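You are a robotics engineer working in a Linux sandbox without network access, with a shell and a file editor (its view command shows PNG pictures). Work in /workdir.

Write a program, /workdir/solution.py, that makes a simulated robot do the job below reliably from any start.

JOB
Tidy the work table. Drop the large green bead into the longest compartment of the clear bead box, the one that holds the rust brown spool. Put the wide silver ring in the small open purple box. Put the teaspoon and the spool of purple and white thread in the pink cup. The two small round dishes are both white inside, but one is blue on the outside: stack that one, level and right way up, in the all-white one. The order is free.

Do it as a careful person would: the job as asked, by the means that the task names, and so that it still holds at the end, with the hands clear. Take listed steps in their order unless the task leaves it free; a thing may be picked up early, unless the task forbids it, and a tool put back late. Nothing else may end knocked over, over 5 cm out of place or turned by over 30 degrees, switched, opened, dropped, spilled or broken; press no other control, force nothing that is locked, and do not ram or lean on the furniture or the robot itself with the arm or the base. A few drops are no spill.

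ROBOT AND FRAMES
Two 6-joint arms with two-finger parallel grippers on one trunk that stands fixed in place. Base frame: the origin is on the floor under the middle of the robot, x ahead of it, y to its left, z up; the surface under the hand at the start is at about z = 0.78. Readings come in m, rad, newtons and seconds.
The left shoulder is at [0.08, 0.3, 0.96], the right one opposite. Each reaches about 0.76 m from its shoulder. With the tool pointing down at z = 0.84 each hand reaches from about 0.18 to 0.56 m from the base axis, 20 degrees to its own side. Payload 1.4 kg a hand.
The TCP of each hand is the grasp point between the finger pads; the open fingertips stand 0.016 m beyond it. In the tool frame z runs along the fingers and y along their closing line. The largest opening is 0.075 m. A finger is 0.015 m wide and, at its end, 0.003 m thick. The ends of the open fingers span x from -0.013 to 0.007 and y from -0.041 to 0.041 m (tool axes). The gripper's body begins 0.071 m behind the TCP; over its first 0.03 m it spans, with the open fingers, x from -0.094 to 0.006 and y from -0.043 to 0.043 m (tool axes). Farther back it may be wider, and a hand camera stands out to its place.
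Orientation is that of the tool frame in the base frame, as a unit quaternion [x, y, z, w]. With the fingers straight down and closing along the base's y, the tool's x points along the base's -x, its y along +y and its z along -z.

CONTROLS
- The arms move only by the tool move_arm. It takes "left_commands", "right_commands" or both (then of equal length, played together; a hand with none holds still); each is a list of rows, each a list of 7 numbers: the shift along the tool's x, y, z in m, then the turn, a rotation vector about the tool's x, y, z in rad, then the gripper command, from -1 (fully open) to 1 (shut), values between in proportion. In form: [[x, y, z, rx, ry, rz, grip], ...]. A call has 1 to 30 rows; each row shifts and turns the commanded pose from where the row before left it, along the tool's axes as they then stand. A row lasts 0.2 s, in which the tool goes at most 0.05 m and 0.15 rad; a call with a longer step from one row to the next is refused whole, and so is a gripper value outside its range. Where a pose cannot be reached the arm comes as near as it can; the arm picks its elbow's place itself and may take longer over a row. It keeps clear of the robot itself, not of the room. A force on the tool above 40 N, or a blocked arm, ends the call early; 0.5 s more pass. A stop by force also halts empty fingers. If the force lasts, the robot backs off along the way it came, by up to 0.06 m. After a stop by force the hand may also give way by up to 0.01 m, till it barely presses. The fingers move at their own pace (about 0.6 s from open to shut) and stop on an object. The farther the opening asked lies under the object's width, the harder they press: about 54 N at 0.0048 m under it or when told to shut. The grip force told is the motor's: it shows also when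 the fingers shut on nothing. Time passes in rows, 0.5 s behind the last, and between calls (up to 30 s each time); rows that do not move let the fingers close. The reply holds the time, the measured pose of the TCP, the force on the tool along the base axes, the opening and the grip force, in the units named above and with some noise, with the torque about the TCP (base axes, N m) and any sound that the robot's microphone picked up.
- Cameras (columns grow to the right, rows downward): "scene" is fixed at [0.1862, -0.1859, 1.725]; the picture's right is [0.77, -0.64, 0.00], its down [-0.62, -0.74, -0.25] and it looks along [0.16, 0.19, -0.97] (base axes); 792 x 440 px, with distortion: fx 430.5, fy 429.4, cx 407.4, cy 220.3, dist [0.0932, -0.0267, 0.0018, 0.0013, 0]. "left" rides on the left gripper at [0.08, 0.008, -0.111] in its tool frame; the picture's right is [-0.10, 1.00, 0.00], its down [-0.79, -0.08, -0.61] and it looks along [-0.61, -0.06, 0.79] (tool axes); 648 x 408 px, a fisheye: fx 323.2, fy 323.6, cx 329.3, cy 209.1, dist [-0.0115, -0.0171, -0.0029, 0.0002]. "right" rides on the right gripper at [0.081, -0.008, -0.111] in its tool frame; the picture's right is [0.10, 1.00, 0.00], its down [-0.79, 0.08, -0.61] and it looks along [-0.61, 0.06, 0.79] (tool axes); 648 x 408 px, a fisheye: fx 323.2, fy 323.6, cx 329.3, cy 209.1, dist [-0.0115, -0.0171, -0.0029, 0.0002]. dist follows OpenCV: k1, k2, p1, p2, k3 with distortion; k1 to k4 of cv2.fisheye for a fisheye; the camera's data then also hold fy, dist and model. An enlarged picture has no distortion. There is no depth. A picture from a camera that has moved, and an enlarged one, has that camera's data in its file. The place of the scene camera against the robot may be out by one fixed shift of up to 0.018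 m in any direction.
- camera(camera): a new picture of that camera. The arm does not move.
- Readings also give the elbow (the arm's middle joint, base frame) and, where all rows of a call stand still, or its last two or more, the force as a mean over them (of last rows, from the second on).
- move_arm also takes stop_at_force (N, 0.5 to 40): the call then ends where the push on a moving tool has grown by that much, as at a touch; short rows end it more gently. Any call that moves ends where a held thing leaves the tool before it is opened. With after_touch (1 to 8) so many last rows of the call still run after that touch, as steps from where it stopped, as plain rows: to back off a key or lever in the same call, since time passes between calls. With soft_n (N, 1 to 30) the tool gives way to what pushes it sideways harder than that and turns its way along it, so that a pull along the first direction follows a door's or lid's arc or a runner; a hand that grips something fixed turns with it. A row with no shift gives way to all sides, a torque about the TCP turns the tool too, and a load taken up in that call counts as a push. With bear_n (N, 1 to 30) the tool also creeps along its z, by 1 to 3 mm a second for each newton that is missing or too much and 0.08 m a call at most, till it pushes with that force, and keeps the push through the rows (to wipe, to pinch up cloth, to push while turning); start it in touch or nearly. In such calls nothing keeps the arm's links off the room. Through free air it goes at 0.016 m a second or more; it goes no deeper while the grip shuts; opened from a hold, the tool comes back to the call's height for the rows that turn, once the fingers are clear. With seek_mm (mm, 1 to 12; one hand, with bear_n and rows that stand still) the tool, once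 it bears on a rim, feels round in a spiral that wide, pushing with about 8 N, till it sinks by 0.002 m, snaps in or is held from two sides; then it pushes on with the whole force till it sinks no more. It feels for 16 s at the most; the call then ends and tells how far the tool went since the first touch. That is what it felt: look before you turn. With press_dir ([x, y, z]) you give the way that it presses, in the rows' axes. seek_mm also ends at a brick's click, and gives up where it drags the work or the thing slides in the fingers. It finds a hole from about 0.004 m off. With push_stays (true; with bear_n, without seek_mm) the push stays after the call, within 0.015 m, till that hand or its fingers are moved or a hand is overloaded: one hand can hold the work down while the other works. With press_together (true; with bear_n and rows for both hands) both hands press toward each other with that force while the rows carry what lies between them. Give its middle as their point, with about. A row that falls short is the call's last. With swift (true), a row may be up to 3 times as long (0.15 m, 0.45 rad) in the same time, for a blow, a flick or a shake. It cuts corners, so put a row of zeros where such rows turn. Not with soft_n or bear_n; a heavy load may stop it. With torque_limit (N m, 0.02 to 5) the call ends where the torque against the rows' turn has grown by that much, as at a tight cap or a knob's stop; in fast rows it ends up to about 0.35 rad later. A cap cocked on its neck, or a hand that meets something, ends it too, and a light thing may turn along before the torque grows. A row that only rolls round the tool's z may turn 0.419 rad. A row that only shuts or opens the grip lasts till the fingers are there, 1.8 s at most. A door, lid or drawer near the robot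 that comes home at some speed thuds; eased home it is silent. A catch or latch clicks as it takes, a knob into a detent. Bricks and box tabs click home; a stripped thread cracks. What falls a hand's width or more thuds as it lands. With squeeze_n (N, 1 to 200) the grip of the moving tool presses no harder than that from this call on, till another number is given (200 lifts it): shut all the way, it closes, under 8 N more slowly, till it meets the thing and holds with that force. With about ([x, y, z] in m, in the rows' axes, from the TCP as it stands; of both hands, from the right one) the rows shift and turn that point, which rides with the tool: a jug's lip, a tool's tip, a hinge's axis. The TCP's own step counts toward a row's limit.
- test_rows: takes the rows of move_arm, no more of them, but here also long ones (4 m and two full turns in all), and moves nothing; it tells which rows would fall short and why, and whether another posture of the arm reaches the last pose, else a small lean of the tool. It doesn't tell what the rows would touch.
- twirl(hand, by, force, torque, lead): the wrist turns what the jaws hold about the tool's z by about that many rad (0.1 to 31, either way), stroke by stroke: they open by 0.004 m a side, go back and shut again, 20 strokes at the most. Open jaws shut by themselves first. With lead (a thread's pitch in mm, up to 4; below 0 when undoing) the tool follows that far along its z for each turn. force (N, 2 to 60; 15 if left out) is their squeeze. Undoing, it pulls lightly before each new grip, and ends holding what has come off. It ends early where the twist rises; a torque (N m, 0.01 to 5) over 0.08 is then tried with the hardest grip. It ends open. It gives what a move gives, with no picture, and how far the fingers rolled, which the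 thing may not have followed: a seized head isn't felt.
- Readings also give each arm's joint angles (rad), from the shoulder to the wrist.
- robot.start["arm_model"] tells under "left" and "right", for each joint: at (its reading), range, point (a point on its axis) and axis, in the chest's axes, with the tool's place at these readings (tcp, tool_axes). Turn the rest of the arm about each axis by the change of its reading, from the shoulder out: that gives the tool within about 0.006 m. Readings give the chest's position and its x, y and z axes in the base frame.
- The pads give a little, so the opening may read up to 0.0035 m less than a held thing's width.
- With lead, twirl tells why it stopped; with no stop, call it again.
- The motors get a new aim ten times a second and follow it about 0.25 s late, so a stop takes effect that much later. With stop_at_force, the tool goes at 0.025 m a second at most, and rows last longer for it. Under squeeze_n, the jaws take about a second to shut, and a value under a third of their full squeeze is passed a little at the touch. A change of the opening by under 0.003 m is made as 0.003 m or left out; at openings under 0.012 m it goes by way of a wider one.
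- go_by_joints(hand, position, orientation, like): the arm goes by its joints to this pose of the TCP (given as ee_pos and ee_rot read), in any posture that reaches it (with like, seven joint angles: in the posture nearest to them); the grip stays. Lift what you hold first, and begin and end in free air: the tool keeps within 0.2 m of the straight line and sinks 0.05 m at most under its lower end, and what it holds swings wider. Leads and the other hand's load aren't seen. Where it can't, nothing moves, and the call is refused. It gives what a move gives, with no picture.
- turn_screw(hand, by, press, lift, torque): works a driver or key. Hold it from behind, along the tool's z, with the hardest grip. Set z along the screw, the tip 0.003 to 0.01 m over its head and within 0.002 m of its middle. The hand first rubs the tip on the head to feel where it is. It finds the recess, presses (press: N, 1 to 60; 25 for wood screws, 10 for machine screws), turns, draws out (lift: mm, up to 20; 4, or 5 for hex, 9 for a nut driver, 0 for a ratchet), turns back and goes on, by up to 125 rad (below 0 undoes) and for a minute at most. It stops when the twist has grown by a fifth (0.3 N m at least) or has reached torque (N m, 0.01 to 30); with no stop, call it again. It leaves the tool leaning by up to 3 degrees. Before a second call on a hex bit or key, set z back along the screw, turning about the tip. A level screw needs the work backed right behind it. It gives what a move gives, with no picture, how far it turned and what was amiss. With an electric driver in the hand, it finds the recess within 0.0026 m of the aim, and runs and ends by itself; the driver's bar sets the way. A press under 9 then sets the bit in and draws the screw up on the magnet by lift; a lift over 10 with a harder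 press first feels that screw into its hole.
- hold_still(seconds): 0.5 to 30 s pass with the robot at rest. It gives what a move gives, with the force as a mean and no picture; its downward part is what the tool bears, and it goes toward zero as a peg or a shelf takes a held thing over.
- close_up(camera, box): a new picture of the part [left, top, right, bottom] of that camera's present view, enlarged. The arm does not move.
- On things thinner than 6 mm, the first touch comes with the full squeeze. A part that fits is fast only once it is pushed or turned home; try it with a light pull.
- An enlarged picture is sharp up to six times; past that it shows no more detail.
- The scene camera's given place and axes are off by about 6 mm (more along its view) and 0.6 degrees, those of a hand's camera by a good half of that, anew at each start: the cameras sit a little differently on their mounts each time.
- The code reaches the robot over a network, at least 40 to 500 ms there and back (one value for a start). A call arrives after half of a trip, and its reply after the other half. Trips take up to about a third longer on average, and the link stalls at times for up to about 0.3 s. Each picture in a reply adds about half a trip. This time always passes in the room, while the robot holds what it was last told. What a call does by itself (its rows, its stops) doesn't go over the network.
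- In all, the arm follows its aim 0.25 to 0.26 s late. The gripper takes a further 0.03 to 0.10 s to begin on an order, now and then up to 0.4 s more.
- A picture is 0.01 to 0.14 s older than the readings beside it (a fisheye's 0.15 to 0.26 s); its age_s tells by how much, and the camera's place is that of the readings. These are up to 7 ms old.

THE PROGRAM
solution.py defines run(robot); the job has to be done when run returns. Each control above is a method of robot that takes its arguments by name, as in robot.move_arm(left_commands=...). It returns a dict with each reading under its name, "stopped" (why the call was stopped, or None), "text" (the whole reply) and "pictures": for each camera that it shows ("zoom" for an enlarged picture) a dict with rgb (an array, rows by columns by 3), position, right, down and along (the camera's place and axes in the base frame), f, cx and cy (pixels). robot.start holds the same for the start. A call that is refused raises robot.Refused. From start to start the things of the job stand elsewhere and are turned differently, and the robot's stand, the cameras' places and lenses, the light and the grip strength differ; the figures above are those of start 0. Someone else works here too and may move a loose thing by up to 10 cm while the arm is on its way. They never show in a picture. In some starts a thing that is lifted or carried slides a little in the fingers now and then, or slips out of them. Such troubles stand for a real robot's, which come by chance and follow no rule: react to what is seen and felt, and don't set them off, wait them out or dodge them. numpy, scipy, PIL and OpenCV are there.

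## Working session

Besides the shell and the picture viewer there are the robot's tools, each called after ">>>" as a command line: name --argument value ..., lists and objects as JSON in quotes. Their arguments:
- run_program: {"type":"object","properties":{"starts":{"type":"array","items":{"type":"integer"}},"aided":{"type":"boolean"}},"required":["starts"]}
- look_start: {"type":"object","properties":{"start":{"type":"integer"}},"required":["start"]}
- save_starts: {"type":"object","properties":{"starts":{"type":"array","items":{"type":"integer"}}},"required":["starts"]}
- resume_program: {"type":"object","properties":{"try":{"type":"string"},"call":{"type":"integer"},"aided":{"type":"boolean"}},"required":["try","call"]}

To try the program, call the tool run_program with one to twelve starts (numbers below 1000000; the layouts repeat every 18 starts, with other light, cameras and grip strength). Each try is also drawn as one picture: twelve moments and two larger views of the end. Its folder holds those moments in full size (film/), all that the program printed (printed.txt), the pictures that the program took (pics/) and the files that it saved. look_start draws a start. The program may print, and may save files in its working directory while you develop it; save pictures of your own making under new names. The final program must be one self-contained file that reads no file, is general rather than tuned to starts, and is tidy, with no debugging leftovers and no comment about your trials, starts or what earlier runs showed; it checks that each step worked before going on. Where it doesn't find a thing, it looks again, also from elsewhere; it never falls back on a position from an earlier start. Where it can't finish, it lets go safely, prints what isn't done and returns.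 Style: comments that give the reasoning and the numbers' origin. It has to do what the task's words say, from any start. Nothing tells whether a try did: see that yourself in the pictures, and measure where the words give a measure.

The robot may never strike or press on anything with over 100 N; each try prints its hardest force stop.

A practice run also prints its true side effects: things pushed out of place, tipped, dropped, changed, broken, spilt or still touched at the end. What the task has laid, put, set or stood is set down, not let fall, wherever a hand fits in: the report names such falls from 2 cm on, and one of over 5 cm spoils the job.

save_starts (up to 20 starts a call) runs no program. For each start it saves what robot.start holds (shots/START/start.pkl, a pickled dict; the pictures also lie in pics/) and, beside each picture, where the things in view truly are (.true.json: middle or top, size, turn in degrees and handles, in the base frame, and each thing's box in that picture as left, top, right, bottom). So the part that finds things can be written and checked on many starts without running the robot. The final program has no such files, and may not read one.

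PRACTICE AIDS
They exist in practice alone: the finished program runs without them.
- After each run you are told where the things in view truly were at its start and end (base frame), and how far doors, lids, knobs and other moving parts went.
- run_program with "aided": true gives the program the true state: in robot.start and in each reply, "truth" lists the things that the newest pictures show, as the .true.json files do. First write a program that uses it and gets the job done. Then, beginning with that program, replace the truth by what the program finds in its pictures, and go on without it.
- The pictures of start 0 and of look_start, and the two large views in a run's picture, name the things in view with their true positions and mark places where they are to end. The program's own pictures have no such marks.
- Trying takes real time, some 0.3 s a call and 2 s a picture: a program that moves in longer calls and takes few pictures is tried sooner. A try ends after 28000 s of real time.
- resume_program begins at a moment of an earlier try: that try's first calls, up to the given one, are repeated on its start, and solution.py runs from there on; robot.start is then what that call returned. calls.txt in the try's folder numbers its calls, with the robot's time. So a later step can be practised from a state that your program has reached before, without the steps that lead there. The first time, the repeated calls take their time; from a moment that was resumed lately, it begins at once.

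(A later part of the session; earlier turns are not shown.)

```bash
cd /workdir && cat src/d_bench.py
```

```text
# ------------------------------------------------------------------ the bench

# Poses of the left hand as (x, y, z, heading, tilt, roll), in degrees; the right hand takes
# their mirror images. They show the whole reach and turn every joint, 0.18 m over the table.
SURVEY = [(0.40, 0.30, 0.97, 0, 0, 0), (0.42, 0.30, 0.96, 90, 0, 0), (0.29, 0.30, 0.99, 0, 0, 0),
          (0.45, 0.32, 1.02, 10, 20, 0), (0.56, 0.17, 1.02, -10, 35, 0), (0.60, 0.13, 1.00, -20, 40, 90),
          (0.45, 0.10, 1.00, -25, 20, 0), (0.50, 0.08, 1.00, -25, 25, -90), (0.42, 0.14, 0.98, -100, 22, 0),
          (0.38, 0.28, 0.96, -110, 0, 0), (0.27, 0.12, 0.99, -25, 0, 0)]
PARKED = (0.25, 0.52, 0.98, 40, 0, 0)
# The beam that carries the arms, their feet and the camera's pole, with the margin that the robot keeps.
TRUNK = blocks(([-0.2, -0.44, 0.7], [0.16, 0.44, 0.885]), ([0.0, -0.04, 0.8], [0.13, 0.04, 1.8]),
               *[([-0.02, y - 0.06, 0.8], [0.13, y + 0.06, 1.0]) for y in (-0.3, 0.3)])
CAMERA_SEAT = np.array([0.08, 0.0, -0.111])
VOXEL, CLUTTER_HEIGHT = 0.01, 0.13
STRAYING = 0.125                    # a thing may be moved by 0.1 m, and its place is not known exactly


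def posture(arm, x, y, z, heading, tilt, roll):
    """The true angles at which the arm reads this pose, mirrored for the right arm."""
    axes = tool_axes(rad(arm.sign * heading), rad(tilt), rad(arm.sign * roll))
    return arm.kin.solve(np.array([x, arm.sign * y, z]) + arm.kin.shift, axes) + arm.zeros


def in_base(tcps, axes, points):
    """Points given in tool axes, for each of many poses."""
    return tcps[:, None] + points @ np.swapaxes(axes, 1, 2)


def arm_balls(arm, postures):
    """Middles and radii of balls that fill the hand behind its fingers, and the links."""
    elbow, wrist, hub, tcps, axes = arm.kin.chain(postures)
    links = [hub, (hub + wrist) / 2] + [wrist + part * (elbow - wrist) for part in np.linspace(0, 1, 6)]
    return (np.concatenate([in_base(tcps, axes, HAND_BALLS[:, :3]), np.stack(links, 1)], 1),
            np.append(HAND_BALLS[:, 3], [0.045] * len(links)))


def claimed_balls(arm):
    """Balls that fill an arm with its fingers, where it is and where it is about to go."""
    postures = np.array([arm.angles, *arm.ahead[::2]])
    balls, radii = arm_balls(arm, postures)
    fingers = in_base(*arm.kin.pose(postures), np.array([[0.0, 0.0, 0.0], [-0.02, 0.0, -0.04]]))
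    return np.concatenate([balls, fingers], 1).reshape(-1, 3), np.tile(np.append(radii, [0.04, 0.05]), len(postures))


def both_fingers(opening):
    depths = np.array([TIP, 0.01, 0.003, -0.005, -0.013, -0.024, -0.035, -0.048, -0.06])
    return np.concatenate([finger_points(opening, side, depths) for side in (-1, 1)])


class Bench:
    """The two arms and what they know of the table."""

    def __init__(self, robot):
        readings = dict(robot.start)
        self.arms = [Arm(robot, name, readings) for name in ("left", "right")]
        self.things = {}            # what stands on the table, by name
        self.inside = {}            # for each thing that lies in its goal, the goal's name
        self.laid_anew = set()      # the names of those that were taken and laid down again
        self.hard_to_see = None     # the name of one that was just missed though it was there
        self.mat = self.scale = None    # the slabs; the scale is the one under a raised dish
        self.clutter = None         # distance to all else, on a grid
        self.first_views, self.first_things = [], []    # the table as it was found

    def other(self, arm):
        return self.arms[arm is self.arms[0]]

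    def besides(self, *names):
        """All known things but these, with what the hands hold."""
        held = [arm.carried() for arm in self.arms if arm.held]
        return [thing for thing in [*self.things.values(), *held] if thing.name not in names]

    def ground(self, points):
        """The height of what a thing would lie on at these points."""
        height = np.full(points.shape[:-1], TABLE)
        for slab in filter(None, (self.mat, self.scale)):
            height[slab.beside(points) < 0] = slab.middle[2]
        return height

    def surely_table(self, points):
        """Whether points lie between the mat and the things as they first stood. The table's
        edges are hard to tell from the wooden floor, but they cannot run there."""
        corners = self.mat.middle + block_edges(0, [*self.mat.half, 0]) @ self.mat.axes.T
        edges = ConvexHull(np.concatenate([corners, *[thing.at(thing.shape.points) for thing in self.first_things]])[:, :2]).equations
        return (points[..., :2] @ edges[:, :2].T + edges[:, 2]).max(-1) < 0

    def update(self, thing):
        """Note a thing's new place; what lies in it has gone along."""
        for name, goal in self.inside.items():
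            if goal == thing.name:
                self.things[name] = self.things[name].moved(thing.position - self.things[goal].position)
        self.things[thing.name] = thing

    # ---- the first look round

    def survey(self):
        views = []
        for arm in self.arms:
            tcp = arm.pose[0]
            arm.slide(np.array([tcp[0], tcp[1], max(tcp[2], 0.96)]), speed=0.15)
        for arm in self.arms:
            for pose in SURVEY:
                with contextlib.suppress(Setback):      # a view from where it got to serves as well
                    arm.follow(joint_path(arm.intended, posture(arm, *pose)))
                views.append(arm.look())
            arm.follow(joint_path(arm.intended, posture(arm, *PARKED)))
        if calibrate(self.arms, views) < 300:
            print("Little of the table's grain could be matched; the arms may be some millimetres out.")
        self.take_stock(views)

    def take_stock(self, views):
        self.mat = Slab("mat", views, MAT)
        self.arms[0].grain = self.arms[1].grain = Grain(views, self.mat)
        for name in ("cup", "purple box", "bead box", "bead", "spool"):
            self.search(name, views, FAIR)
        self.tell_dishes_apart(views)
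        for name in ("spoon", "ring"):      # bare metal last, when its look-alikes are known
            self.search(name, views, FAIR)
        self.map_clutter(views)
        self.first_views, self.first_things = views, list(self.things.values())
        for view in views:
            view.classes.clear()            # they fill much memory and are seldom needed again

    def search(self, name, views, least, round_about=None):
        """Look in these views for a thing with the least contrast given, all over the
        table or as far as it may have strayed from a point. True if it was found."""
        low, high = (REACH_LOW, REACH_HIGH) if round_about is None else (round_about[:2] - STRAYING, round_about[:2] + STRAYING)
        for thing in candidates(name, views, low, high, self.ground, self.besides(name)):
            match = thing.contrast * min(1, thing.seen / 0.8)   # a part of a look-alike matches all too easily
            if match > max(least, CERTAIN) or match > least and not self.was_always_there(thing):
                self.update(thing)
                return True
        return False

    def was_always_there(self, thing):
        """Whether the first views show something else like a thing in its place: then it may be a look-alike."""
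        if any(first.name == thing.name and apart(first, thing) < 0.02 for first in self.first_things):
            return False
        views = best_views(thing, self.first_views)
        return judged(thing.moved(0), views, [telling(view, self.first_things) for view in views]).contrast > 0.25

    def tell_dishes_apart(self, views):
        """Find the two white rims, at whatever height, and see which has a blue wall under it."""
        others, rims = self.besides("white dish", "blue dish"), []
        for guess in likely_places(stances("blue dish")[0], views, REACH_LOW, REACH_HIGH, lambda points: TABLE + 0.015, others, 5):
            rim = fit(guess, best_views(guess, views), ANY_WAY[:3], others)
            if rim.contrast > FAIR and abs(rim.position[2] - TABLE - 0.02) < 0.04:
                rims.append(rim)
        for rim in sorted(rims, key=lambda rim: -rim.contrast)[:2]:
            whole, shares = Thing("white dish", rim.position, rim.axes), np.zeros(2)
            for view in views:
                wall = cv2.erode(whole.silhouette(view, "white") & ~rim.silhouette(view, "white") & view.clear,
                                 np.ones((3, 3), np.uint8))
                shares += (view.colour("navy") * wall).sum(), (view.colour("white") * wall).sum()
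            dish = rim if shares[0] > shares[1] else whole
            if dish.name not in self.things:
                if dish.position[2] > TABLE + 0.012 and self.scale is None:
                    self.scale = Slab("black", views, dish.position[2], dish)
                dish.position[2] = self.ground(dish.position)
                self.things[dish.name] = fit(dish, best_views(dish, views), dish.level_ways, others)

    def map_clutter(self, views):
        """Space is free where a view sees through it to the table or to a known thing.
        All other space counts as taken, up to the height of the tallest clutter."""
        level_points = plane_points(REACH_LOW, REACH_HIGH, VOXEL, TABLE)
        layers = np.arange(0, CLUTTER_HEIGHT + 0.05, VOXEL)
        points = (level_points[:, :, None] + layers[:, None] * UP).reshape(len(level_points), -1, 3)
        free = np.zeros(points.shape[:2])
        for view in views:
            bare = np.maximum(view.colour("wood") + view.colour("mat"), 0)
            for thing in self.things.values():
                for colour in thing.shape.layers:
                    bare = np.maximum(bare, cv2.dilate(thing.silhouette(view, colour), np.ones((7, 7), np.uint8)))
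            if self.scale is not None:
                bare = np.maximum(bare, view.covered([self.scale.middle + block_edges(0, [*self.scale.half, 0]) @ self.scale.axes.T]))
            # Closing takes out studs, seams and the fringes between colours.
            bare = cv2.morphologyEx(bare, cv2.MORPH_CLOSE, np.ones((7, 7), np.uint8)) * view.clear
            free += view.sample(bare, points) > 0.7
        free = (free > 0).reshape(*level_points.shape[:2], -1) | (layers > CLUTTER_HEIGHT)
        taken = ~np.maximum.accumulate(free, axis=2)        # nothing floats
        taken[:, :, :2] = False                             # papers and the like are no obstacle to the hand's bulk
        self.clutter = distance_transform_edt(~taken) * VOXEL - VOXEL / 2

    # ---- keeping clear

    def distance(self, points, skip=()):
        """From points to the nearest thing or clutter; farther than 0.05 m is not told apart."""
        nearest = np.full(points.shape[:-1], 0.1)
        low = points[..., 2] < TABLE + CLUTTER_HEIGHT + 0.07
        points = points[low]
        some = map_coordinates(self.clutter, ((points - [*REACH_LOW, TABLE]) / VOXEL).T, order=1, mode="nearest")
        if self.scale is not None:
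            some = np.minimum(some, np.maximum(points[:, 2] - self.scale.middle[2], self.scale.beside(points)))
        for thing in self.things.values():
            if thing.name not in skip:
                near = ((points - thing.middle) ** 2).sum(1) < (thing.shape.radius + 0.07) ** 2
                some[near] = np.minimum(some[near], thing.distance(points[near]))
        nearest[low] = some
        return nearest

    def clearances(self, arm, postures, opening, skip=()):
        """For each posture the room round the fingers (which may touch the table), and round the rest."""
        tcps, axes = arm.kin.pose(postures)
        fingers = self.distance(in_base(tcps, axes, both_fingers(opening)), skip).min(1)
        balls, radii = arm_balls(arm, postures)
        room = np.minimum(self.distance(balls, skip), balls[..., 2] - TABLE)
        room[:, :len(HAND_BALLS)] = np.minimum(room, TRUNK(balls))[:, :len(HAND_BALLS)]
        theirs, their_radii = claimed_balls(self.other(arm))
        apart = (cdist(balls.reshape(-1, 3), theirs) - their_radii).min(1).reshape(room.shape) - 0.04
        fingers_apart = (cdist(tcps, theirs) - their_radii).min(1) - 0.05
        return fingers, np.minimum((np.minimum(room, apart) - radii).min(1), fingers_apart)

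    def load_clearance(self, arm, held, postures, skip=()):
        points = in_base(*arm.kin.pose(postures), held.at(held.shape.points))
        return np.minimum(self.distance(points, skip), points[..., 2] - TABLE).min(1)

    def shortfall(self, arm, path):
        """By how much a path comes nearer to anything than it should."""
        tcps = arm.kin.pose(path)[0]
        # An empty hand passes 0.1 m over the table, and so over whatever may have been moved unseen.
        below = self.load_clearance(arm, arm.held, path) if arm.held else tcps[:, 2] - TIP - TABLE - 0.075
        room = np.array([*self.clearances(arm, path, arm.opening), below])
        # The soft arm cuts corners by a centimetre or two; the ends have the room they have.
        way = np.cumsum(np.linalg.norm(np.diff(tcps, axis=0, prepend=tcps[:1]), axis=1))
        wanted = np.minimum(0.025, np.minimum(room[:, :1] + 0.2 * way, room[:, -1:] + 0.2 * (way[-1] - way)) - 0.003)
        return max(0.0, (wanted - room).max())

    def travel(self, arm, goal, onward=()):
        """Go to a posture by the lowest way that keeps well clear of everything, provided
        that the robot would also go on through the postures onward. False if there is none."""
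        def raised(q, part):        # toward a posture with the hand 0.27 m over the table
            return q + part * (np.array([q[0], 0.35, 1.15, 1.1, q[4], q[5]]) - q)

        def drawn_in(q):            # the same nearer to the shoulder, where it passes the other arm
            return np.array([q[0], -0.1, 1.0, 1.2, np.pi / 2, q[5]])

        arm.come_out()
        start = arm.intended
        ways = [[start, raised(start, first), raised(goal, second), goal] for first, second in
                [(0, 0), (0.2, 0.2), (0.5, 0.1), (0.1, 0.5), (0.5, 0.5), (1, 0.4), (0.4, 1), (1, 1)]]
        ways.append([start, raised(start, 0.6), drawn_in(start), drawn_in(goal), raised(goal, 0.6), goal])
        paths = [np.concatenate([joint_path(a, b) for a, b in zip(stops, stops[1:])]) for stops in ways]
        for shortfall, k in sorted((self.shortfall(arm, path), k) for k, path in enumerate(paths)):
            marks = paths[k][np.linspace(0, len(paths[k]) - 1, 19).astype(int)]
            if shortfall < 0.015 and arm.allows(np.array([*marks, *onward])):
                arm.follow(paths[k], 0.15 if arm.held else 0.22)
                arm.ahead = list(onward)
                return True
        arm.shunned.append((goal, np.inf))
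        return False

    def park(self, *arms):
        """Take these arms out of the way; the other one goes first if it bars the way."""
        def parked(arm):
            goal = posture(arm, *PARKED)
            return np.abs(arm.intended - goal).max() < 0.05 or self.travel(arm, goal)

        for arm in arms:
            if not (parked(arm) or parked(self.other(arm)) and parked(arm)):
                arm.slide(arm.pose[0] + 0.04 * UP)
                if not parked(arm):
                    raise Setback(f"the {arm.name} arm finds no clear way back")

    # ---- looking again

    @property
    def free_to_look(self):
        """The arms that hold nothing, or nothing that hides much."""
        return [arm for arm in self.arms if not arm.held or arm.held.shape.radius < 0.02]

    def viewpoint(self, arm, point, elevation, not_along=()):
        """Score and posture for a look at a point from about this elevation, past the
        other hand, and from another side than the directions not_along."""
        heading, tilt, roll, aside, far = grid(
            rad(np.arange(-180, 180, 20)), rad([0, 12, 25, 38, 50]), rad(np.arange(-180, 180, 30)), [-0.4, 0, 0.4], [0.22, 0.3])
        axes = tool_axes(heading, tilt, roll)
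        # Some 18 degrees under the picture's top edge the point is clear of the fingers.
        ray = apply(axes, unit(np.stack([np.full_like(aside, -0.33), aside, np.ones_like(aside)], -1)))
        postures = arm.kin.solve(point - far[:, None] * ray - axes @ CAMERA_SEAT, axes)
        score = -10 * np.abs(np.arcsin(-ray[:, 2]) - elevation) - 15 * far - 2 * np.abs(aside)
        for direction in not_along:
            score -= 8 * np.maximum(unit(ray[:, :2]) @ unit(direction[:2] + 1e-9), 0) ** 2
        score -= 0.5 * np.nan_to_num(np.abs(postures - arm.intended)).max(1) + arm.dislike(postures)
        balls, radii = arm_balls(self.other(arm), self.other(arm).angles[None])
        between = np.clip(ray @ (point - balls[0]).T, 0, far[:, None])
        score -= 10 * (np.linalg.norm(point - between[..., None] * ray[:, None] - balls, axis=-1) < radii + 0.025).any(1)
        best = np.flatnonzero((arm.slack(postures) > 0.12) & np.isfinite(score))
        best = best[np.argsort(-score[best])[:600]]
        if len(best):
            fingers, rest = self.clearances(arm, postures[best], arm.opening)
            best = best[(fingers > 0.035) & (rest > 0.025) & (arm.kin.pose(postures[best])[0][:, 2] > TABLE + 0.11)]
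        return (score[best[0]], postures[best[0]]) if len(best) else (-np.inf, None)

    def look(self, arm):
        """A view without the pixels that the other hand's fingers may hide."""
        view, other = arm.look(), self.other(arm)
        tcp, axes = other.pose
        if np.linalg.norm(tcp - view.position) < 0.4 and view.sees(tcp[None, None]):
            view.clear &= ~view.covered([tcp + part @ axes.T for part in finger_slices(other.opening)])
        return view

    def look_at(self, point, elevation, arms, not_along=()):
        """A view of a point by the better placed of these arms, in a list; empty if none can get there."""
        for _ in range(4):
            plans = [(*self.viewpoint(arm, point, elevation, not_along), arm) for arm in arms]
            _, goal, arm = max(plans, key=lambda plan: plan[0])
            if goal is not None and self.travel(arm, goal):
                return [self.look(arm)]
        return []

    def look_round(self, point, elevations):
        """Views of a point by the free hands, each from another side. From the second on, yields all so far."""
        views = []
        for elevation in elevations:
            sides = [point - view.position for view in views[-2:] if np.linalg.norm((point - view.position)[:2]) > 0.08]
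            views = views + self.look_at(point, elevation, self.free_to_look, sides)
            if len(views) > 1:
                yield views

    def follow_up(self, name, views):
        """Bring a thing's place up to date from fresh views. False if they do not show it."""
        old = self.things[name]
        if name == "bead box":
            return rust_in_place(old, views)
        new = fit(old, views, old.level_ways, self.besides(name))
        stayed = new.contrast > 0.25 and apart(old, new) < 0.005
        if new.seen > 0.4 and new.contrast > (FAIR if stayed else SURE):
            self.update(new)
            return True
        return stayed and new.seen > 0.15 or self.search(name, views, SURE, old.position)

    def in_sight(self, name, views):
        """Whether a hand that has come to a thing may go on. If its views do not show the thing, that is
        looked for and the hand has to come anew; found where it was, it is just hard to see from there."""
        old, hard_to_see, self.hard_to_see = self.things[name], self.hard_to_see, None
        if self.follow_up(name, views) or name == hard_to_see:
            return True
        if not self.find_again(name):
            raise Setback(f"the {name} is nowhere to be seen")
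        if apart(old, self.things[name]) < 0.02:
            self.hard_to_see = name
        return False

    def notice_changes(self, views):
        """Look about for the nearby things that these views do not show where they were."""
        hidden = {"bead box", *self.inside, self.inside.get("blue dish")}
        for name, thing in list(self.things.items()):
            if name not in hidden and max(view.sharpness(thing.middle) for view in views) > 0.3:
                if judged(thing, views, [telling(view, self.besides(name)) for view in views]).contrast < 0.3:
                    self.search(name, views, CERTAIN, thing.position)

    def find_again(self, name):
        """Look for a thing from above where it was last, then from elsewhere, then all over the table."""
        self.park(*self.arms)
        views = []
        if name in self.things:
            last = self.things[name].middle
            last[2] = self.ground(last)
            for views in self.look_round(last, (1.4, 1.0, 1.0)):
                if (len(views) > 2 or name != "bead box") and self.search(name, views, 0.5, last):
                    return True
        for arm in self.free_to_look:
            self.park(self.other(arm))
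            views += [self.look(arm) for pose in SURVEY[2::2] if self.travel(arm, posture(arm, *pose))]
            if views and self.search(name, views, 0.5):
                return True
        return False
```

```bash
cd /workdir && cat src/e_jobs.py
```

```text
# ------------------------------------------------------------------ the five jobs

HEADINGS = rad(np.arange(-180, 180, 15))
SLANTS = rad([-25, -10, 0, 8, 14, 20, 27, 34, 40])      # of the fingers along a long thing
NO_PLACE = -1000.0                  # the score of a hold in which a thing cannot go into its goal


class Options:
    """Tool poses to choose from. Costs are reckoned in millimetres of lost clearance. The hand
    comes by the stops of way, and leaves to go; both are given as offsets from the pose."""

    def __init__(self, tcps, axes, cost, way=None, go=0.06 * UP):
        self.tcps, self.axes, self.cost = tcps, axes, cost
        if way is None:     # down to a thing on the table: a look from far, one from just over it, a last stop
            way = [0.058 * UP - 0.05 * axes[..., 2], 0.036 * UP, 0.01 * UP]
        *self.way, self.go = (np.broadcast_to(offset, tcps.shape) for offset in (*way, go))

    def __getitem__(self, index):
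        return Options(self.tcps[index], self.axes[index], self.cost[index], [stop[index] for stop in self.way], self.go[index])

    def course(self, arm):
        """The postures at all stops of the way in, at the pose, and at the end of the way out."""
        return np.array([arm.kin.solve(self.tcps + offset, self.axes) for offset in (*self.way, 0, self.go)])


def pinch(points, axes, depth):
    """The TCPs that bring these points between the pads, with the fingers' lowest corner depth below."""
    x, z = grid(np.arange(-0.03, 0.0061, 0.001), np.arange(TIP - 0.025, TIP + 1e-6, 0.001))
    pad = np.stack([x, 0 * x, z], -1)[x >= np.interp(-z, -FINGER[:, 0], FINGER[:, 1]) - 1e-6]
    heights = axes[:, 2] @ pad.T
    heights -= heights.min(1, keepdims=True) + depth
    weights = np.exp(-(heights / 0.0012) ** 2 - ((pad - [0, 0, TIP]) ** 2).sum(1) / 0.02 ** 2)
    return points - apply(axes, weights @ pad / weights.sum(1, keepdims=True))


def round_about(point, depth, cost_of_tilt):
    """Grasps from above of a thing that is round about the vertical through this point."""
    heading, tilt = grid(HEADINGS, rad([-24, -12, 0, 12, 24, 34, 42, 48]))
    axes = tool_axes(heading, tilt)
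    return Options(pinch(point, axes, depth), axes, cost_of_tilt * np.abs(tilt))


def slanting(toward, camera, slant, aside):
    """Tool axes for a long thing that lies along toward: the fingers slant that way and lean
    aside round it; the camera is ahead of them (1) or behind them (-1)."""
    return turn(aside[:, None] * toward) @ tool_axes(heading_of(toward) + np.pi * (camera > 0), -camera * slant)


def lowered(held, axes, own_point, places, floor):
    """The TCPs that bring a point of the held thing over these places, and its lowest point to floor."""
    tcps = places - axes @ held.at(own_point)
    tcps[:, 2] = floor - (axes[:, 2] @ held.at(held.shape.points).T).min(1)
    return tcps


def hanging(direction, heading, lean, aside):
    """Tool axes that point a direction of the tool's x-z plane down, with the fingers toward
    heading; its upper end then leans back toward the hand by lean, and sideways by aside."""
    tilt = np.arctan2(direction[0], direction[2])
    heading = heading + np.pi * (tilt < 0)
    return turn(aside[:, None] * level(heading)) @ tool_axes(heading, tilt - np.sign(tilt) * lean)


def room_in_cup(cup, points):
    """How far inside the cup's wall these points are; ample for those above its rim."""
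    own = cup.own(points)
    inside = np.interp(own[..., 2], [CUP_FLOOR, CUP_HEIGHT], CUP_INSIDE) - np.hypot(own[..., 0], own[..., 1])
    return np.where(own[..., 2] < CUP_HEIGHT + 0.01, inside, 1.0).min(-1)


def slid(arm, views, shifts, swings, others):
    """The held thing as the views show it, if it has slid by about one of these shifts along itself and
    swung by about one of these angles round the pads. Across itself it cannot slide far and stay held."""
    thing, (tcp, axes) = arm.carried(), arm.pose
    along, normal, lever = thing.axes[:, 0], axes[:, 1], thing.middle - tcp - TIP / 2 * axes[:, 2]
    guesses = [thing.moved(turn(swing * normal) @ (lever + shift * along) - lever, swing * normal)
               for shift, swing in zip(*grid(shifts, swings))]
    ways = np.array([[*0.003 * along, 0, 0, 0], [*0.0004 * np.cross(normal, along), 0, 0, 0],
                     [*0.05 * np.cross(normal, lever), *0.05 * normal]])
    return best_fit(guesses, views, ways, others)


class Job:
    """One thing and where it goes."""
    name = goal = None
    opening = width = None      # fingers apart on the way in; least and most reading on the thing
    squeeze = 25                # newtons
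    looks = 2                   # at so many stops of the way to the goal the hand looks
    watched = False             # whether the other hand then looks on from the side
    after = ()                  # what has to be in the goal first
    elevations = (1.4, 0.9, 0.9)    # of the looks that check the outcome

    def grasps(self, thing):
        raise NotImplementedError

    def places(self, bench, arm, held):
        raise NotImplementedError

    def least_score(self, bench):
        """With no better score for its place, the thing is rather laid out anew and taken again."""
        return NO_PLACE

    def in_hand(self, bench, arm, view, beside):
        """The held thing as the hand's view and the views from beside show it; None if they do not."""
        return None

    def spot(self, bench):
        """Where to look for the thing once it is in its goal."""
        return bench.things[self.goal].middle

    def sees_goal(self, bench, views):
        return bench.follow_up(self.goal, views)

    def resting(self, bench, views):
        """The thing as these views show it in its goal; None if it is not rightly there."""
        raise NotImplementedError


class BeadJob(Job):
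    name, goal, opening, width = "bead", "bead box", 0.036, (0.009, 0.021)
    elevations = (1.4, 1.1, 1.1)

    def grasps(self, thing):
        return round_about(thing.middle, 0.006, 6)

    def places(self, bench, arm, held):
        """As deep in the free half of the compartment as the fingers fit. The box is far off,
        so the hand leans over its front rows."""
        case = bench.things[self.goal]
        heading, tilt, roll, along, fall = grid(rad(np.arange(-60, 61, 15)), rad(np.arange(20, 71, 7)),
                                                rad(np.arange(-120, 121, 20)), [0.04, 0.065], np.arange(0.012, 0.046, 0.004))
        axes = tool_axes(heading, tilt, roll)
        places = case.at(np.stack([along, np.full_like(along, CELL_Y), 0 * along], -1))
        tcps = lowered(held, axes, held.shape.middle, places, case.position[2] + 0.002 + fall)
        over = 0.045 * UP - 0.02 * axes[:, :, 2]
        return Options(tcps, axes, 500 * fall + 60 * np.abs(along - 0.06), [over, 0.35 * over], over)

    def spot(self, bench):
        return bench.things[self.goal].at(np.array([0.06, CELL_Y, 0.01]))

    def resting(self, bench, views):
        """The walls may hide it from some sides, so each view is tried by itself."""
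        case = bench.things[self.goal]
        floor = case.at(np.array([0, CELL_Y, 0.002]))
        half = np.abs(case.axes[:2, :2]) @ [CASE_HALF[0], CELL_HALF]
        for view in views:
            for thing in candidates(self.name, [view], floor[:2] - half, floor[:2] + half, lambda points: floor[2], []):
                x, y, _ = case.own(thing.middle)
                if abs(y - CELL_Y) < CELL_HALF - 0.003 and abs(x) < CASE_HALF[0]:
                    return thing
        return None


class RingJob(Job):
    name, goal, opening, width = "ring", "purple box", 0.047, (0.022, 0.032)

    def grasps(self, thing):
        # The ring is 6 mm high, so the fingertips go right down to the table.
        return round_about(thing.middle - 0.0015 * UP, 0.003, 10)

    def places(self, bench, arm, held):
        box = bench.things[self.goal]
        heading, tilt, roll, fall = grid(HEADINGS, rad([0, 12, 24, 34]), rad(np.arange(-180, 180, 45)), [0.005, 0.008, 0.012, 0.016])
        axes = tool_axes(heading, tilt, roll)
        slant = np.arccos(np.clip(axes[:, 2] @ held.axes[:, 2], -1, 1))
        tcps = lowered(held, axes, held.shape.middle, box.position, box.position[2] + BOX_FLOOR + fall)
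        return Options(tcps, axes, 1200 * fall + 10 * slant, [0.075 * UP, 0.03 * UP, 0.01 * UP])

    def resting(self, bench, views):
        box = bench.things[self.goal]
        floor = box.at(BOX_FLOOR * UP)
        for thing in candidates(self.name, views, floor[:2] - 0.04, floor[:2] + 0.04, lambda points: floor[2], []):
            if np.abs(box.own(thing.middle)[:2]).max() < 0.035:
                return thing
        return None


class DishJob(Job):
    """The dish is wider than the fingers open, so it is pinched by its wall, one finger in it and one under it."""
    name, goal, opening, width, squeeze = "blue dish", "white dish", 0.02, (0.0008, 0.015), 45
    SLOPE = rad(42)
    NESTED = 0.011              # how much higher it stands in the other dish

    def grasps(self, thing):
        heading, roll = grid(rad(np.arange(-180, 180, 7.5)), rad([-90, 90]))
        axes = thing.axes @ tool_axes(heading, np.pi / 2 - self.SLOPE, roll)
        rim, back = thing.at(0.0225 * UP - 0.0535 * level(heading)), -axes[:, :, 2]
        # The pads widen toward -x, so their middle is 4 mm that way. Under the rim the wall reads
        # 11 mm thick, most of it outside the rim's line, so the fingers keep 3.5 mm that way.
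        return Options(rim + axes @ [0.004, 0, -0.004] - 0.0035 * np.sign(axes[:, 2:, 1]) * axes[:, :, 1], axes, 0 * heading,
                       [0.07 * back + 0.04 * UP, 0.04 * back, 0.012 * back], 0.04 * UP)

    def places(self, bench, arm, held):
        under = bench.things[self.goal]
        axes = turn(rad(np.arange(-180, 180, 7.5))[:, None] * UP) @ held.axes.T
        tcps = under.position + (self.NESTED + 0.003) * UP - axes @ held.position
        return Options(tcps, axes, np.zeros(len(axes)), [0.06 * UP, 0.025 * UP, 0.01 * UP], -0.04 * axes[:, :, 2])

    def in_hand(self, bench, arm, view, beside):
        dish = fit_rim(arm.carried(), [view])
        return dish if dish.contrast > 0.45 else None

    def sees_goal(self, bench, views):
        """The upper dish hides the lower one, so the stack is known by its rim's height."""
        old = bench.things[self.goal].position
        for rim in candidates(self.name, views, old[:2] - STRAYING, old[:2] + STRAYING, lambda points: old[2] + self.NESTED, []):
            rim = fit_rim(rim, views)
            if rim.contrast > 0.45 and abs(rim.position[2] - old[2] - self.NESTED) < 0.006:
                if np.linalg.norm((rim.position - old)[:2]) > 0.02:
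                    bench.things[self.goal] = Thing(self.goal, rim.position - self.NESTED * UP, np.eye(3))
                return True
        return bench.follow_up(self.goal, views)

    def resting(self, bench, views):
        nested = bench.things[self.goal].position + self.NESTED * UP
        dish = fit_rim(Thing(self.name, nested, np.eye(3)), views)
        off, level_enough = dish.position - nested, dish.axes[2, 2] > np.cos(rad(6))
        return dish if dish.contrast > 0.45 and level_enough and np.hypot(*off[:2]) < 0.012 and abs(off[2]) < 0.006 else None


class SpoolJob(Job):
    """The spool is longer than the cup is wide. It is taken near one end with the fingers slanting
    along it, so that it can be stood up in the cup without the hand lying flat."""
    name, goal, opening, width, watched = "spool", "cup", 0.056, (0.03, 0.042), True
    elevations = (1.0, 1.0, 1.0)    # from straight above one looks through its core

    def grasps(self, thing):
        if abs(thing.axes[2, 0]) > 0.7:     # it has come to stand on end
            return round_about(thing.middle + 0.031 * UP, 0.007, 0)
        end, from_middle, camera, slant, aside = grid([-1, 1], [0.0, 0.025, 0.031], [-1, 1], SLANTS, rad([-20, -10, 0, 10, 20]))
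        toward = end[:, None] * thing.axes[:, 0]        # from the fingers to the end that goes down
        axes = slanting(toward, camera, slant, aside)
        tcps = pinch(thing.middle - from_middle[:, None] * toward, axes, 0.010)
        return Options(tcps, axes, 10 * np.abs(aside) + 300 * np.abs(from_middle - 0.025) + 20 * np.maximum(0.3 - slant, 0))

    def places(self, bench, arm, held):
        cup = bench.things[self.goal]
        end = np.sign(held.axes[:, 0] @ (held.middle - [0, 0, TIP / 2]))
        heading, lean, aside, fall = grid(HEADINGS, rad([-6, 0, 6, 12]), rad([-8, 0, 8]), [0.003, 0.007, 0.012, 0.018, 0.026, 0.035])
        axes = hanging(end * held.axes[:, 0], heading, lean, aside)
        foot = held.shape.middle + [end * SPOOL_HALF, 0, 0]
        tcps = lowered(held, axes, foot, cup.position, cup.position[2] + CUP_FLOOR + fall)
        room = room_in_cup(cup, in_base(tcps, axes, held.at(held.shape.points)))
        cost = 700 * fall + 30 * np.hypot(lean, aside) + 3000 * np.maximum(0.003 - room, 0)
        at_rim = (CUP_HEIGHT - CUP_FLOOR - fall)[:, None] * UP
        return Options(tcps, axes, cost, [at_rim + 0.03 * UP, at_rim + 0.008 * UP, at_rim - 0.016 * UP, 0.015 * UP])[room > 0]

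    def least_score(self, bench):
        return NO_PLACE if self.name in bench.laid_anew else -16        # that of a fall of 2.5 cm

    def in_hand(self, bench, arm, view, beside):
        # It is still above the cup, so what is seen of the cup bounds it.
        spool = slid(arm, [view, *beside[-1:]], [-0.012, 0, 0.012], rad(np.arange(-40, 41, 5)), bench.besides(self.name, self.goal))
        return spool if spool.contrast > FAIR else None

    def resting(self, bench, views):
        """Its top stands out of the cup; its foot is as nearly under that as the wall allows."""
        cup = bench.things[self.goal]
        guesses = [Thing("spool's top", cup.at(np.array([x, y, CUP_FLOOR + 2 * SPOOL_HALF])), np.eye(3))
                   for x, y in zip(*grid(*[np.arange(-0.03, 0.031, 0.0075)] * 2))]
        top = best_fit(guesses, views, ANY_WAY[:3], [])
        x, y, z = cup.own(top.position)
        if top.contrast < FAIR or np.hypot(x, y) > 0.036 or not 0.085 < z < 0.11:
            return None
        foot = cup.at(np.array([x, y, 0]) * min(1, 0.007 / (np.hypot(x, y) + 1e-9)) + CUP_FLOOR * UP)
        along = unit(top.position - foot)
        axes = turn(heading_of(along) * UP) @ turn([0, -np.arcsin(along[2]), 0])
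        return Thing(self.name, top.position - axes @ [SPOOL_HALF, 0, SPOOL_RADIUS], axes)


class SpoonJob(Job):
    """The spoon goes in bowl first beside the spool, and is held slantwise like it. It would tip the light cup if that were empty."""
    name, goal, opening, width, watched, looks = "spoon", "cup", 0.028, (0.002, 0.013), True, 4
    after = ("spool",)
    elevations = (0.8, 0.8, 1.2)
    POINT = np.array([0.07, 0, 0.011])      # the bowl's tip

    def grasps(self, thing):
        along, camera, slant, aside = grid([-0.018, -0.026, -0.034], [-1, 1], SLANTS, rad([-10, 0, 10]))
        axes = slanting(thing.axes[:, 0], camera, slant, aside)
        points = thing.at(np.stack([along, 0 * along, np.full_like(along, 0.005)], -1))
        # The fingertips just touch the table; when the hand leans, the lower one does.
        higher = self.opening / 2 * np.abs(np.sin(aside)) - 0.001
        return Options(pinch(points, axes, 0.005) + higher[:, None] * UP, axes, 25 * np.abs(aside) - 150 * along + 20 * np.maximum(0.1 - slant, 0))

    def places(self, bench, arm, held):
        """The bowl goes down by the wall, beyond the spool (side 1) or on the hand's side of it."""
        cup, spool = bench.things[self.goal], bench.things["spool"]
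        heading, lean, side, fall = grid(HEADINGS, rad([-10, -5, 0, 5, 10, 15]), [-1, 1], [0.012, 0.018, 0.026, 0.035])
        axes = hanging(held.axes[:, 0], heading, lean, 0 * lean)
        outward = side[:, None] * level(heading)
        # The bowl is 9 mm deep, and its middle 23 mm from its tip.
        radius = np.interp(CUP_FLOOR + fall + 0.023, [CUP_FLOOR, CUP_HEIGHT], CUP_INSIDE) - 0.009
        tcps = lowered(held, axes, np.array([0.047, 0, 0.007]), cup.position + radius[:, None] * outward, cup.position[2] + CUP_FLOOR + fall)
        # Where the spool leans, and where the handle would push its top aside, is the worse side.
        leans = outward @ (spool.middle + np.sign(spool.axes[2, 0]) * SPOOL_HALF * spool.axes[:, 0] - cup.position)
        cost = 400 * fall + 3 * (side < 0) + 500 * (leans + np.maximum(leans + SPOOL_RADIUS - radius + 0.06 * np.tan(side * lean), 0))
        # The other hand has to see it between the pads from their side, which it cannot do from far round the cup.
        cost += 14 * np.maximum(0.6 - np.abs(axes[:, :2, 1] @ unit((cup.position - bench.other(arm).kin.base)[:2])), 0)
        # The point passes the spool's top far out, and only then, just over the rim, comes inward.
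        out = (CUP_INSIDE[1] - 0.005 - ((tcps + axes @ held.at(self.POINT) - cup.position) * outward).sum(1))[:, None] * outward
        at_rim = (CUP_HEIGHT - CUP_FLOOR - fall)[:, None] * UP
        over, back = at_rim + 0.04 * UP + out, -level(heading)
        # The first two stops are off to the side, so that the watching hand sees what lies behind the spoon.
        way = [over + 0.05 * back, over + 0.025 * back, over, at_rim + 0.008 * UP + out, at_rim - 0.002 * UP + 0.5 * out, 0.5 * at_rim]
        return Options(tcps, axes, cost, way, 0.06 * UP - 0.03 * axes[:, :, 2])

    def in_hand(self, bench, arm, view, beside):
        if len(beside) < 3:
            return None
        spoon = slid(arm, beside[-1:], [-0.014, -0.007, 0, 0.007, 0.014], rad(np.arange(-45, 46, 2.5)), bench.besides(self.name))
        return spoon if spoon.contrast > 0.3 else None

    def resting(self, bench, views):
        cup, guesses = bench.things[self.goal], []
        for heading, lean, back in zip(*grid(rad(np.arange(-180, 180, 7.5)), rad(np.arange(0, 41, 4)), [-0.018, 0.0, 0.018])):
            axes = turn(heading * UP) @ turn([0, np.pi / 2 + lean, 0])
            tip = cup.at((CUP_FLOOR + 0.003) * UP) + back * level(heading)
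            guesses.append(Thing("spoon's handle", tip - axes @ self.POINT, axes))
        handle = best_fit(guesses, views, ANY_WAY[:5], bench.besides(self.name))
        spoon = Thing(self.name, handle.position, handle.axes)
        return spoon if handle.contrast > 0.3 and -0.01 < room_in_cup(cup, spoon.at(self.POINT)[None]) < 0.04 else None


# Small things first; the spool before the spoon, which then fills the gap that is left.
JOBS = [BeadJob(), RingJob(), DishJob(), SpoolJob(), SpoonJob()]


# ------------------------------------------------------------------ choosing poses

def rate(bench, arm, options, opening, skip=(), held=None, held_skip=()):
    """A score for each option: room round the hand and in the joints, less its cost."""
    course = options.course(arm)
    slack = arm.slack(course).min(0)
    plain = np.where(slack > 0.04, 25 * np.minimum(slack, 0.22) - options.cost - arm.dislike(course[0]), -np.inf)
    scores = np.full(len(plain), -np.inf)
    order = np.argsort(-plain)[:np.isfinite(plain).sum()]
    for first in range(0, len(order), 300):
        some = order[first:first + 300]
        if plain[some[0]] < scores.max() - 8:   # the rest could hardly catch up
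            break
        fingers, rest = np.full(len(some), 0.008), np.full(len(some), 0.025)
        for q in np.roll(course[::-1], -1, axis=0):     # the pose itself first, as it rules out the most
            now = bench.clearances(arm, q[some], opening, skip)
            fingers, rest = np.minimum(fingers, now[0]), np.minimum(rest, now[1])
            if held is not None:
                rest = np.minimum(rest, 0.006 + bench.load_clearance(arm, held, q[some], held_skip) * 4)
            keep = (fingers > 0.0015) & (rest > 0.004)
            some, fingers, rest = some[keep], fingers[keep], rest[keep]
            if not len(some):
                break
        scores[some] = plain[some] + 1200 * (fingers - 0.008) + 500 * (rest - 0.025)
    return scores


def plan_place(bench, arm, job, held, stop=None):
    """Score and best pose to let go in. If the hand is at a stop of its way there, it would rather stay on that way."""
    options = job.places(bench, arm, held)
    if stop is not None:
        tcp, axes = arm.pose
        options.cost = (options.cost + 12 * np.linalg.norm(turn_between(axes, options.axes), axis=1)
                        + 200 * np.linalg.norm(options.tcps + options.way[stop] - tcp, axis=1))
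    # The dish's lower finger has to go right down to the other dish's wall.
    skip = (job.name, job.goal) if isinstance(job, DishJob) else (job.name,)
    scores = rate(bench, arm, options, job.width[1] + 0.006, skip, held, (job.name, job.goal, *job.after))
    least = job.least_score(bench) if stop is None else NO_PLACE
    return (scores.max(), options[scores.argmax()]) if (scores > least).any() else (-np.inf, None)


def plan_grasp(bench, job):
    """Score, arm and grasp that do best for both taking the thing and putting it down. The score
    is minus infinity if the grasp only serves to lay the thing out anew."""
    thing, best, plan = bench.things[job.name], -np.inf, (-np.inf, None, None)
    options = job.grasps(thing)
    for arm in bench.arms:
        scores, tried = rate(bench, arm, options, job.opening, (job.name,)), []
        for k in np.argsort(-scores):
            if scores[k] + 6 <= best or len(tried) == 24:       # no place scores over 6
                break
            held = thing.into(options.tcps[k], options.axes[k])
            # Grasps that hold the thing alike would be put down alike.
            mark = np.append(held.axes[:, 0 if thing.shape.period else 2] * thing.shape.radius, held.middle)
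            if all(np.linalg.norm(mark - earlier) > 0.004 for earlier in tried):
                tried.append(mark)
                place = plan_place(bench, arm, job, held)[0]
                total = scores[k] + max(place, job.least_score(bench) - 15)     # the detour has its own risks
                if total > best:
                    best, plan = total, (scores[k] + place, arm, options[k])
    return plan


def plan_laying(bench, arm, job):
    """A pose in which to lay the held thing down again: where it was taken or, if it cannot be
    taken to its goal from there, on free table nearby and turned so that it can."""
    def prospect(option):
        bench.things[job.name] = held.out_of(option.tcps, option.axes)
        score = plan_grasp(bench, job)[0]
        del bench.things[job.name]
        return score

    tcp, axes, held = arm.taken_at
    back = Options(tcp[None], axes[None], np.zeros(1))[0]
    if np.isfinite(prospect(back)):
        return back
    x, y, swing = grid(*[np.arange(-0.16, 0.161, 0.04)] * 2, rad(np.arange(-180, 180, 30)))
    tcps = tcp + np.stack([x, y, np.full_like(x, TABLE - bench.ground(held.out_of(tcp, axes).middle))], -1)
    turned = turn(swing[:, None] * UP) @ axes
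    points = in_base(tcps, turned, held.at(held.shape.points))
    room = np.minimum(bench.distance(points), TRUNK(points) - 0.04).min(1)
    options = Options(tcps, turned, 20 * np.hypot(x, y) - 200 * np.minimum(room, 0.07))
    fitting = (room > 0.025) & (bench.ground(points).max(1) == TABLE) & bench.surely_table(points).all(1)
    scores = np.full(len(x), -np.inf)
    scores[fitting] = rate(bench, arm, options[fitting], job.opening)
    # The best spot for each way of turning it; the first with a good prospect will do.
    spots = [np.where(swing == angle, scores, -np.inf).argmax() for angle in np.unique(swing[np.isfinite(scores)])]
    best, plan = -np.inf, back
    for k in sorted(spots, key=lambda k: -scores[k]):
        if best < -8 and (score := prospect(options[k])) > best:
            best, plan = score, options[k]
    return plan
```

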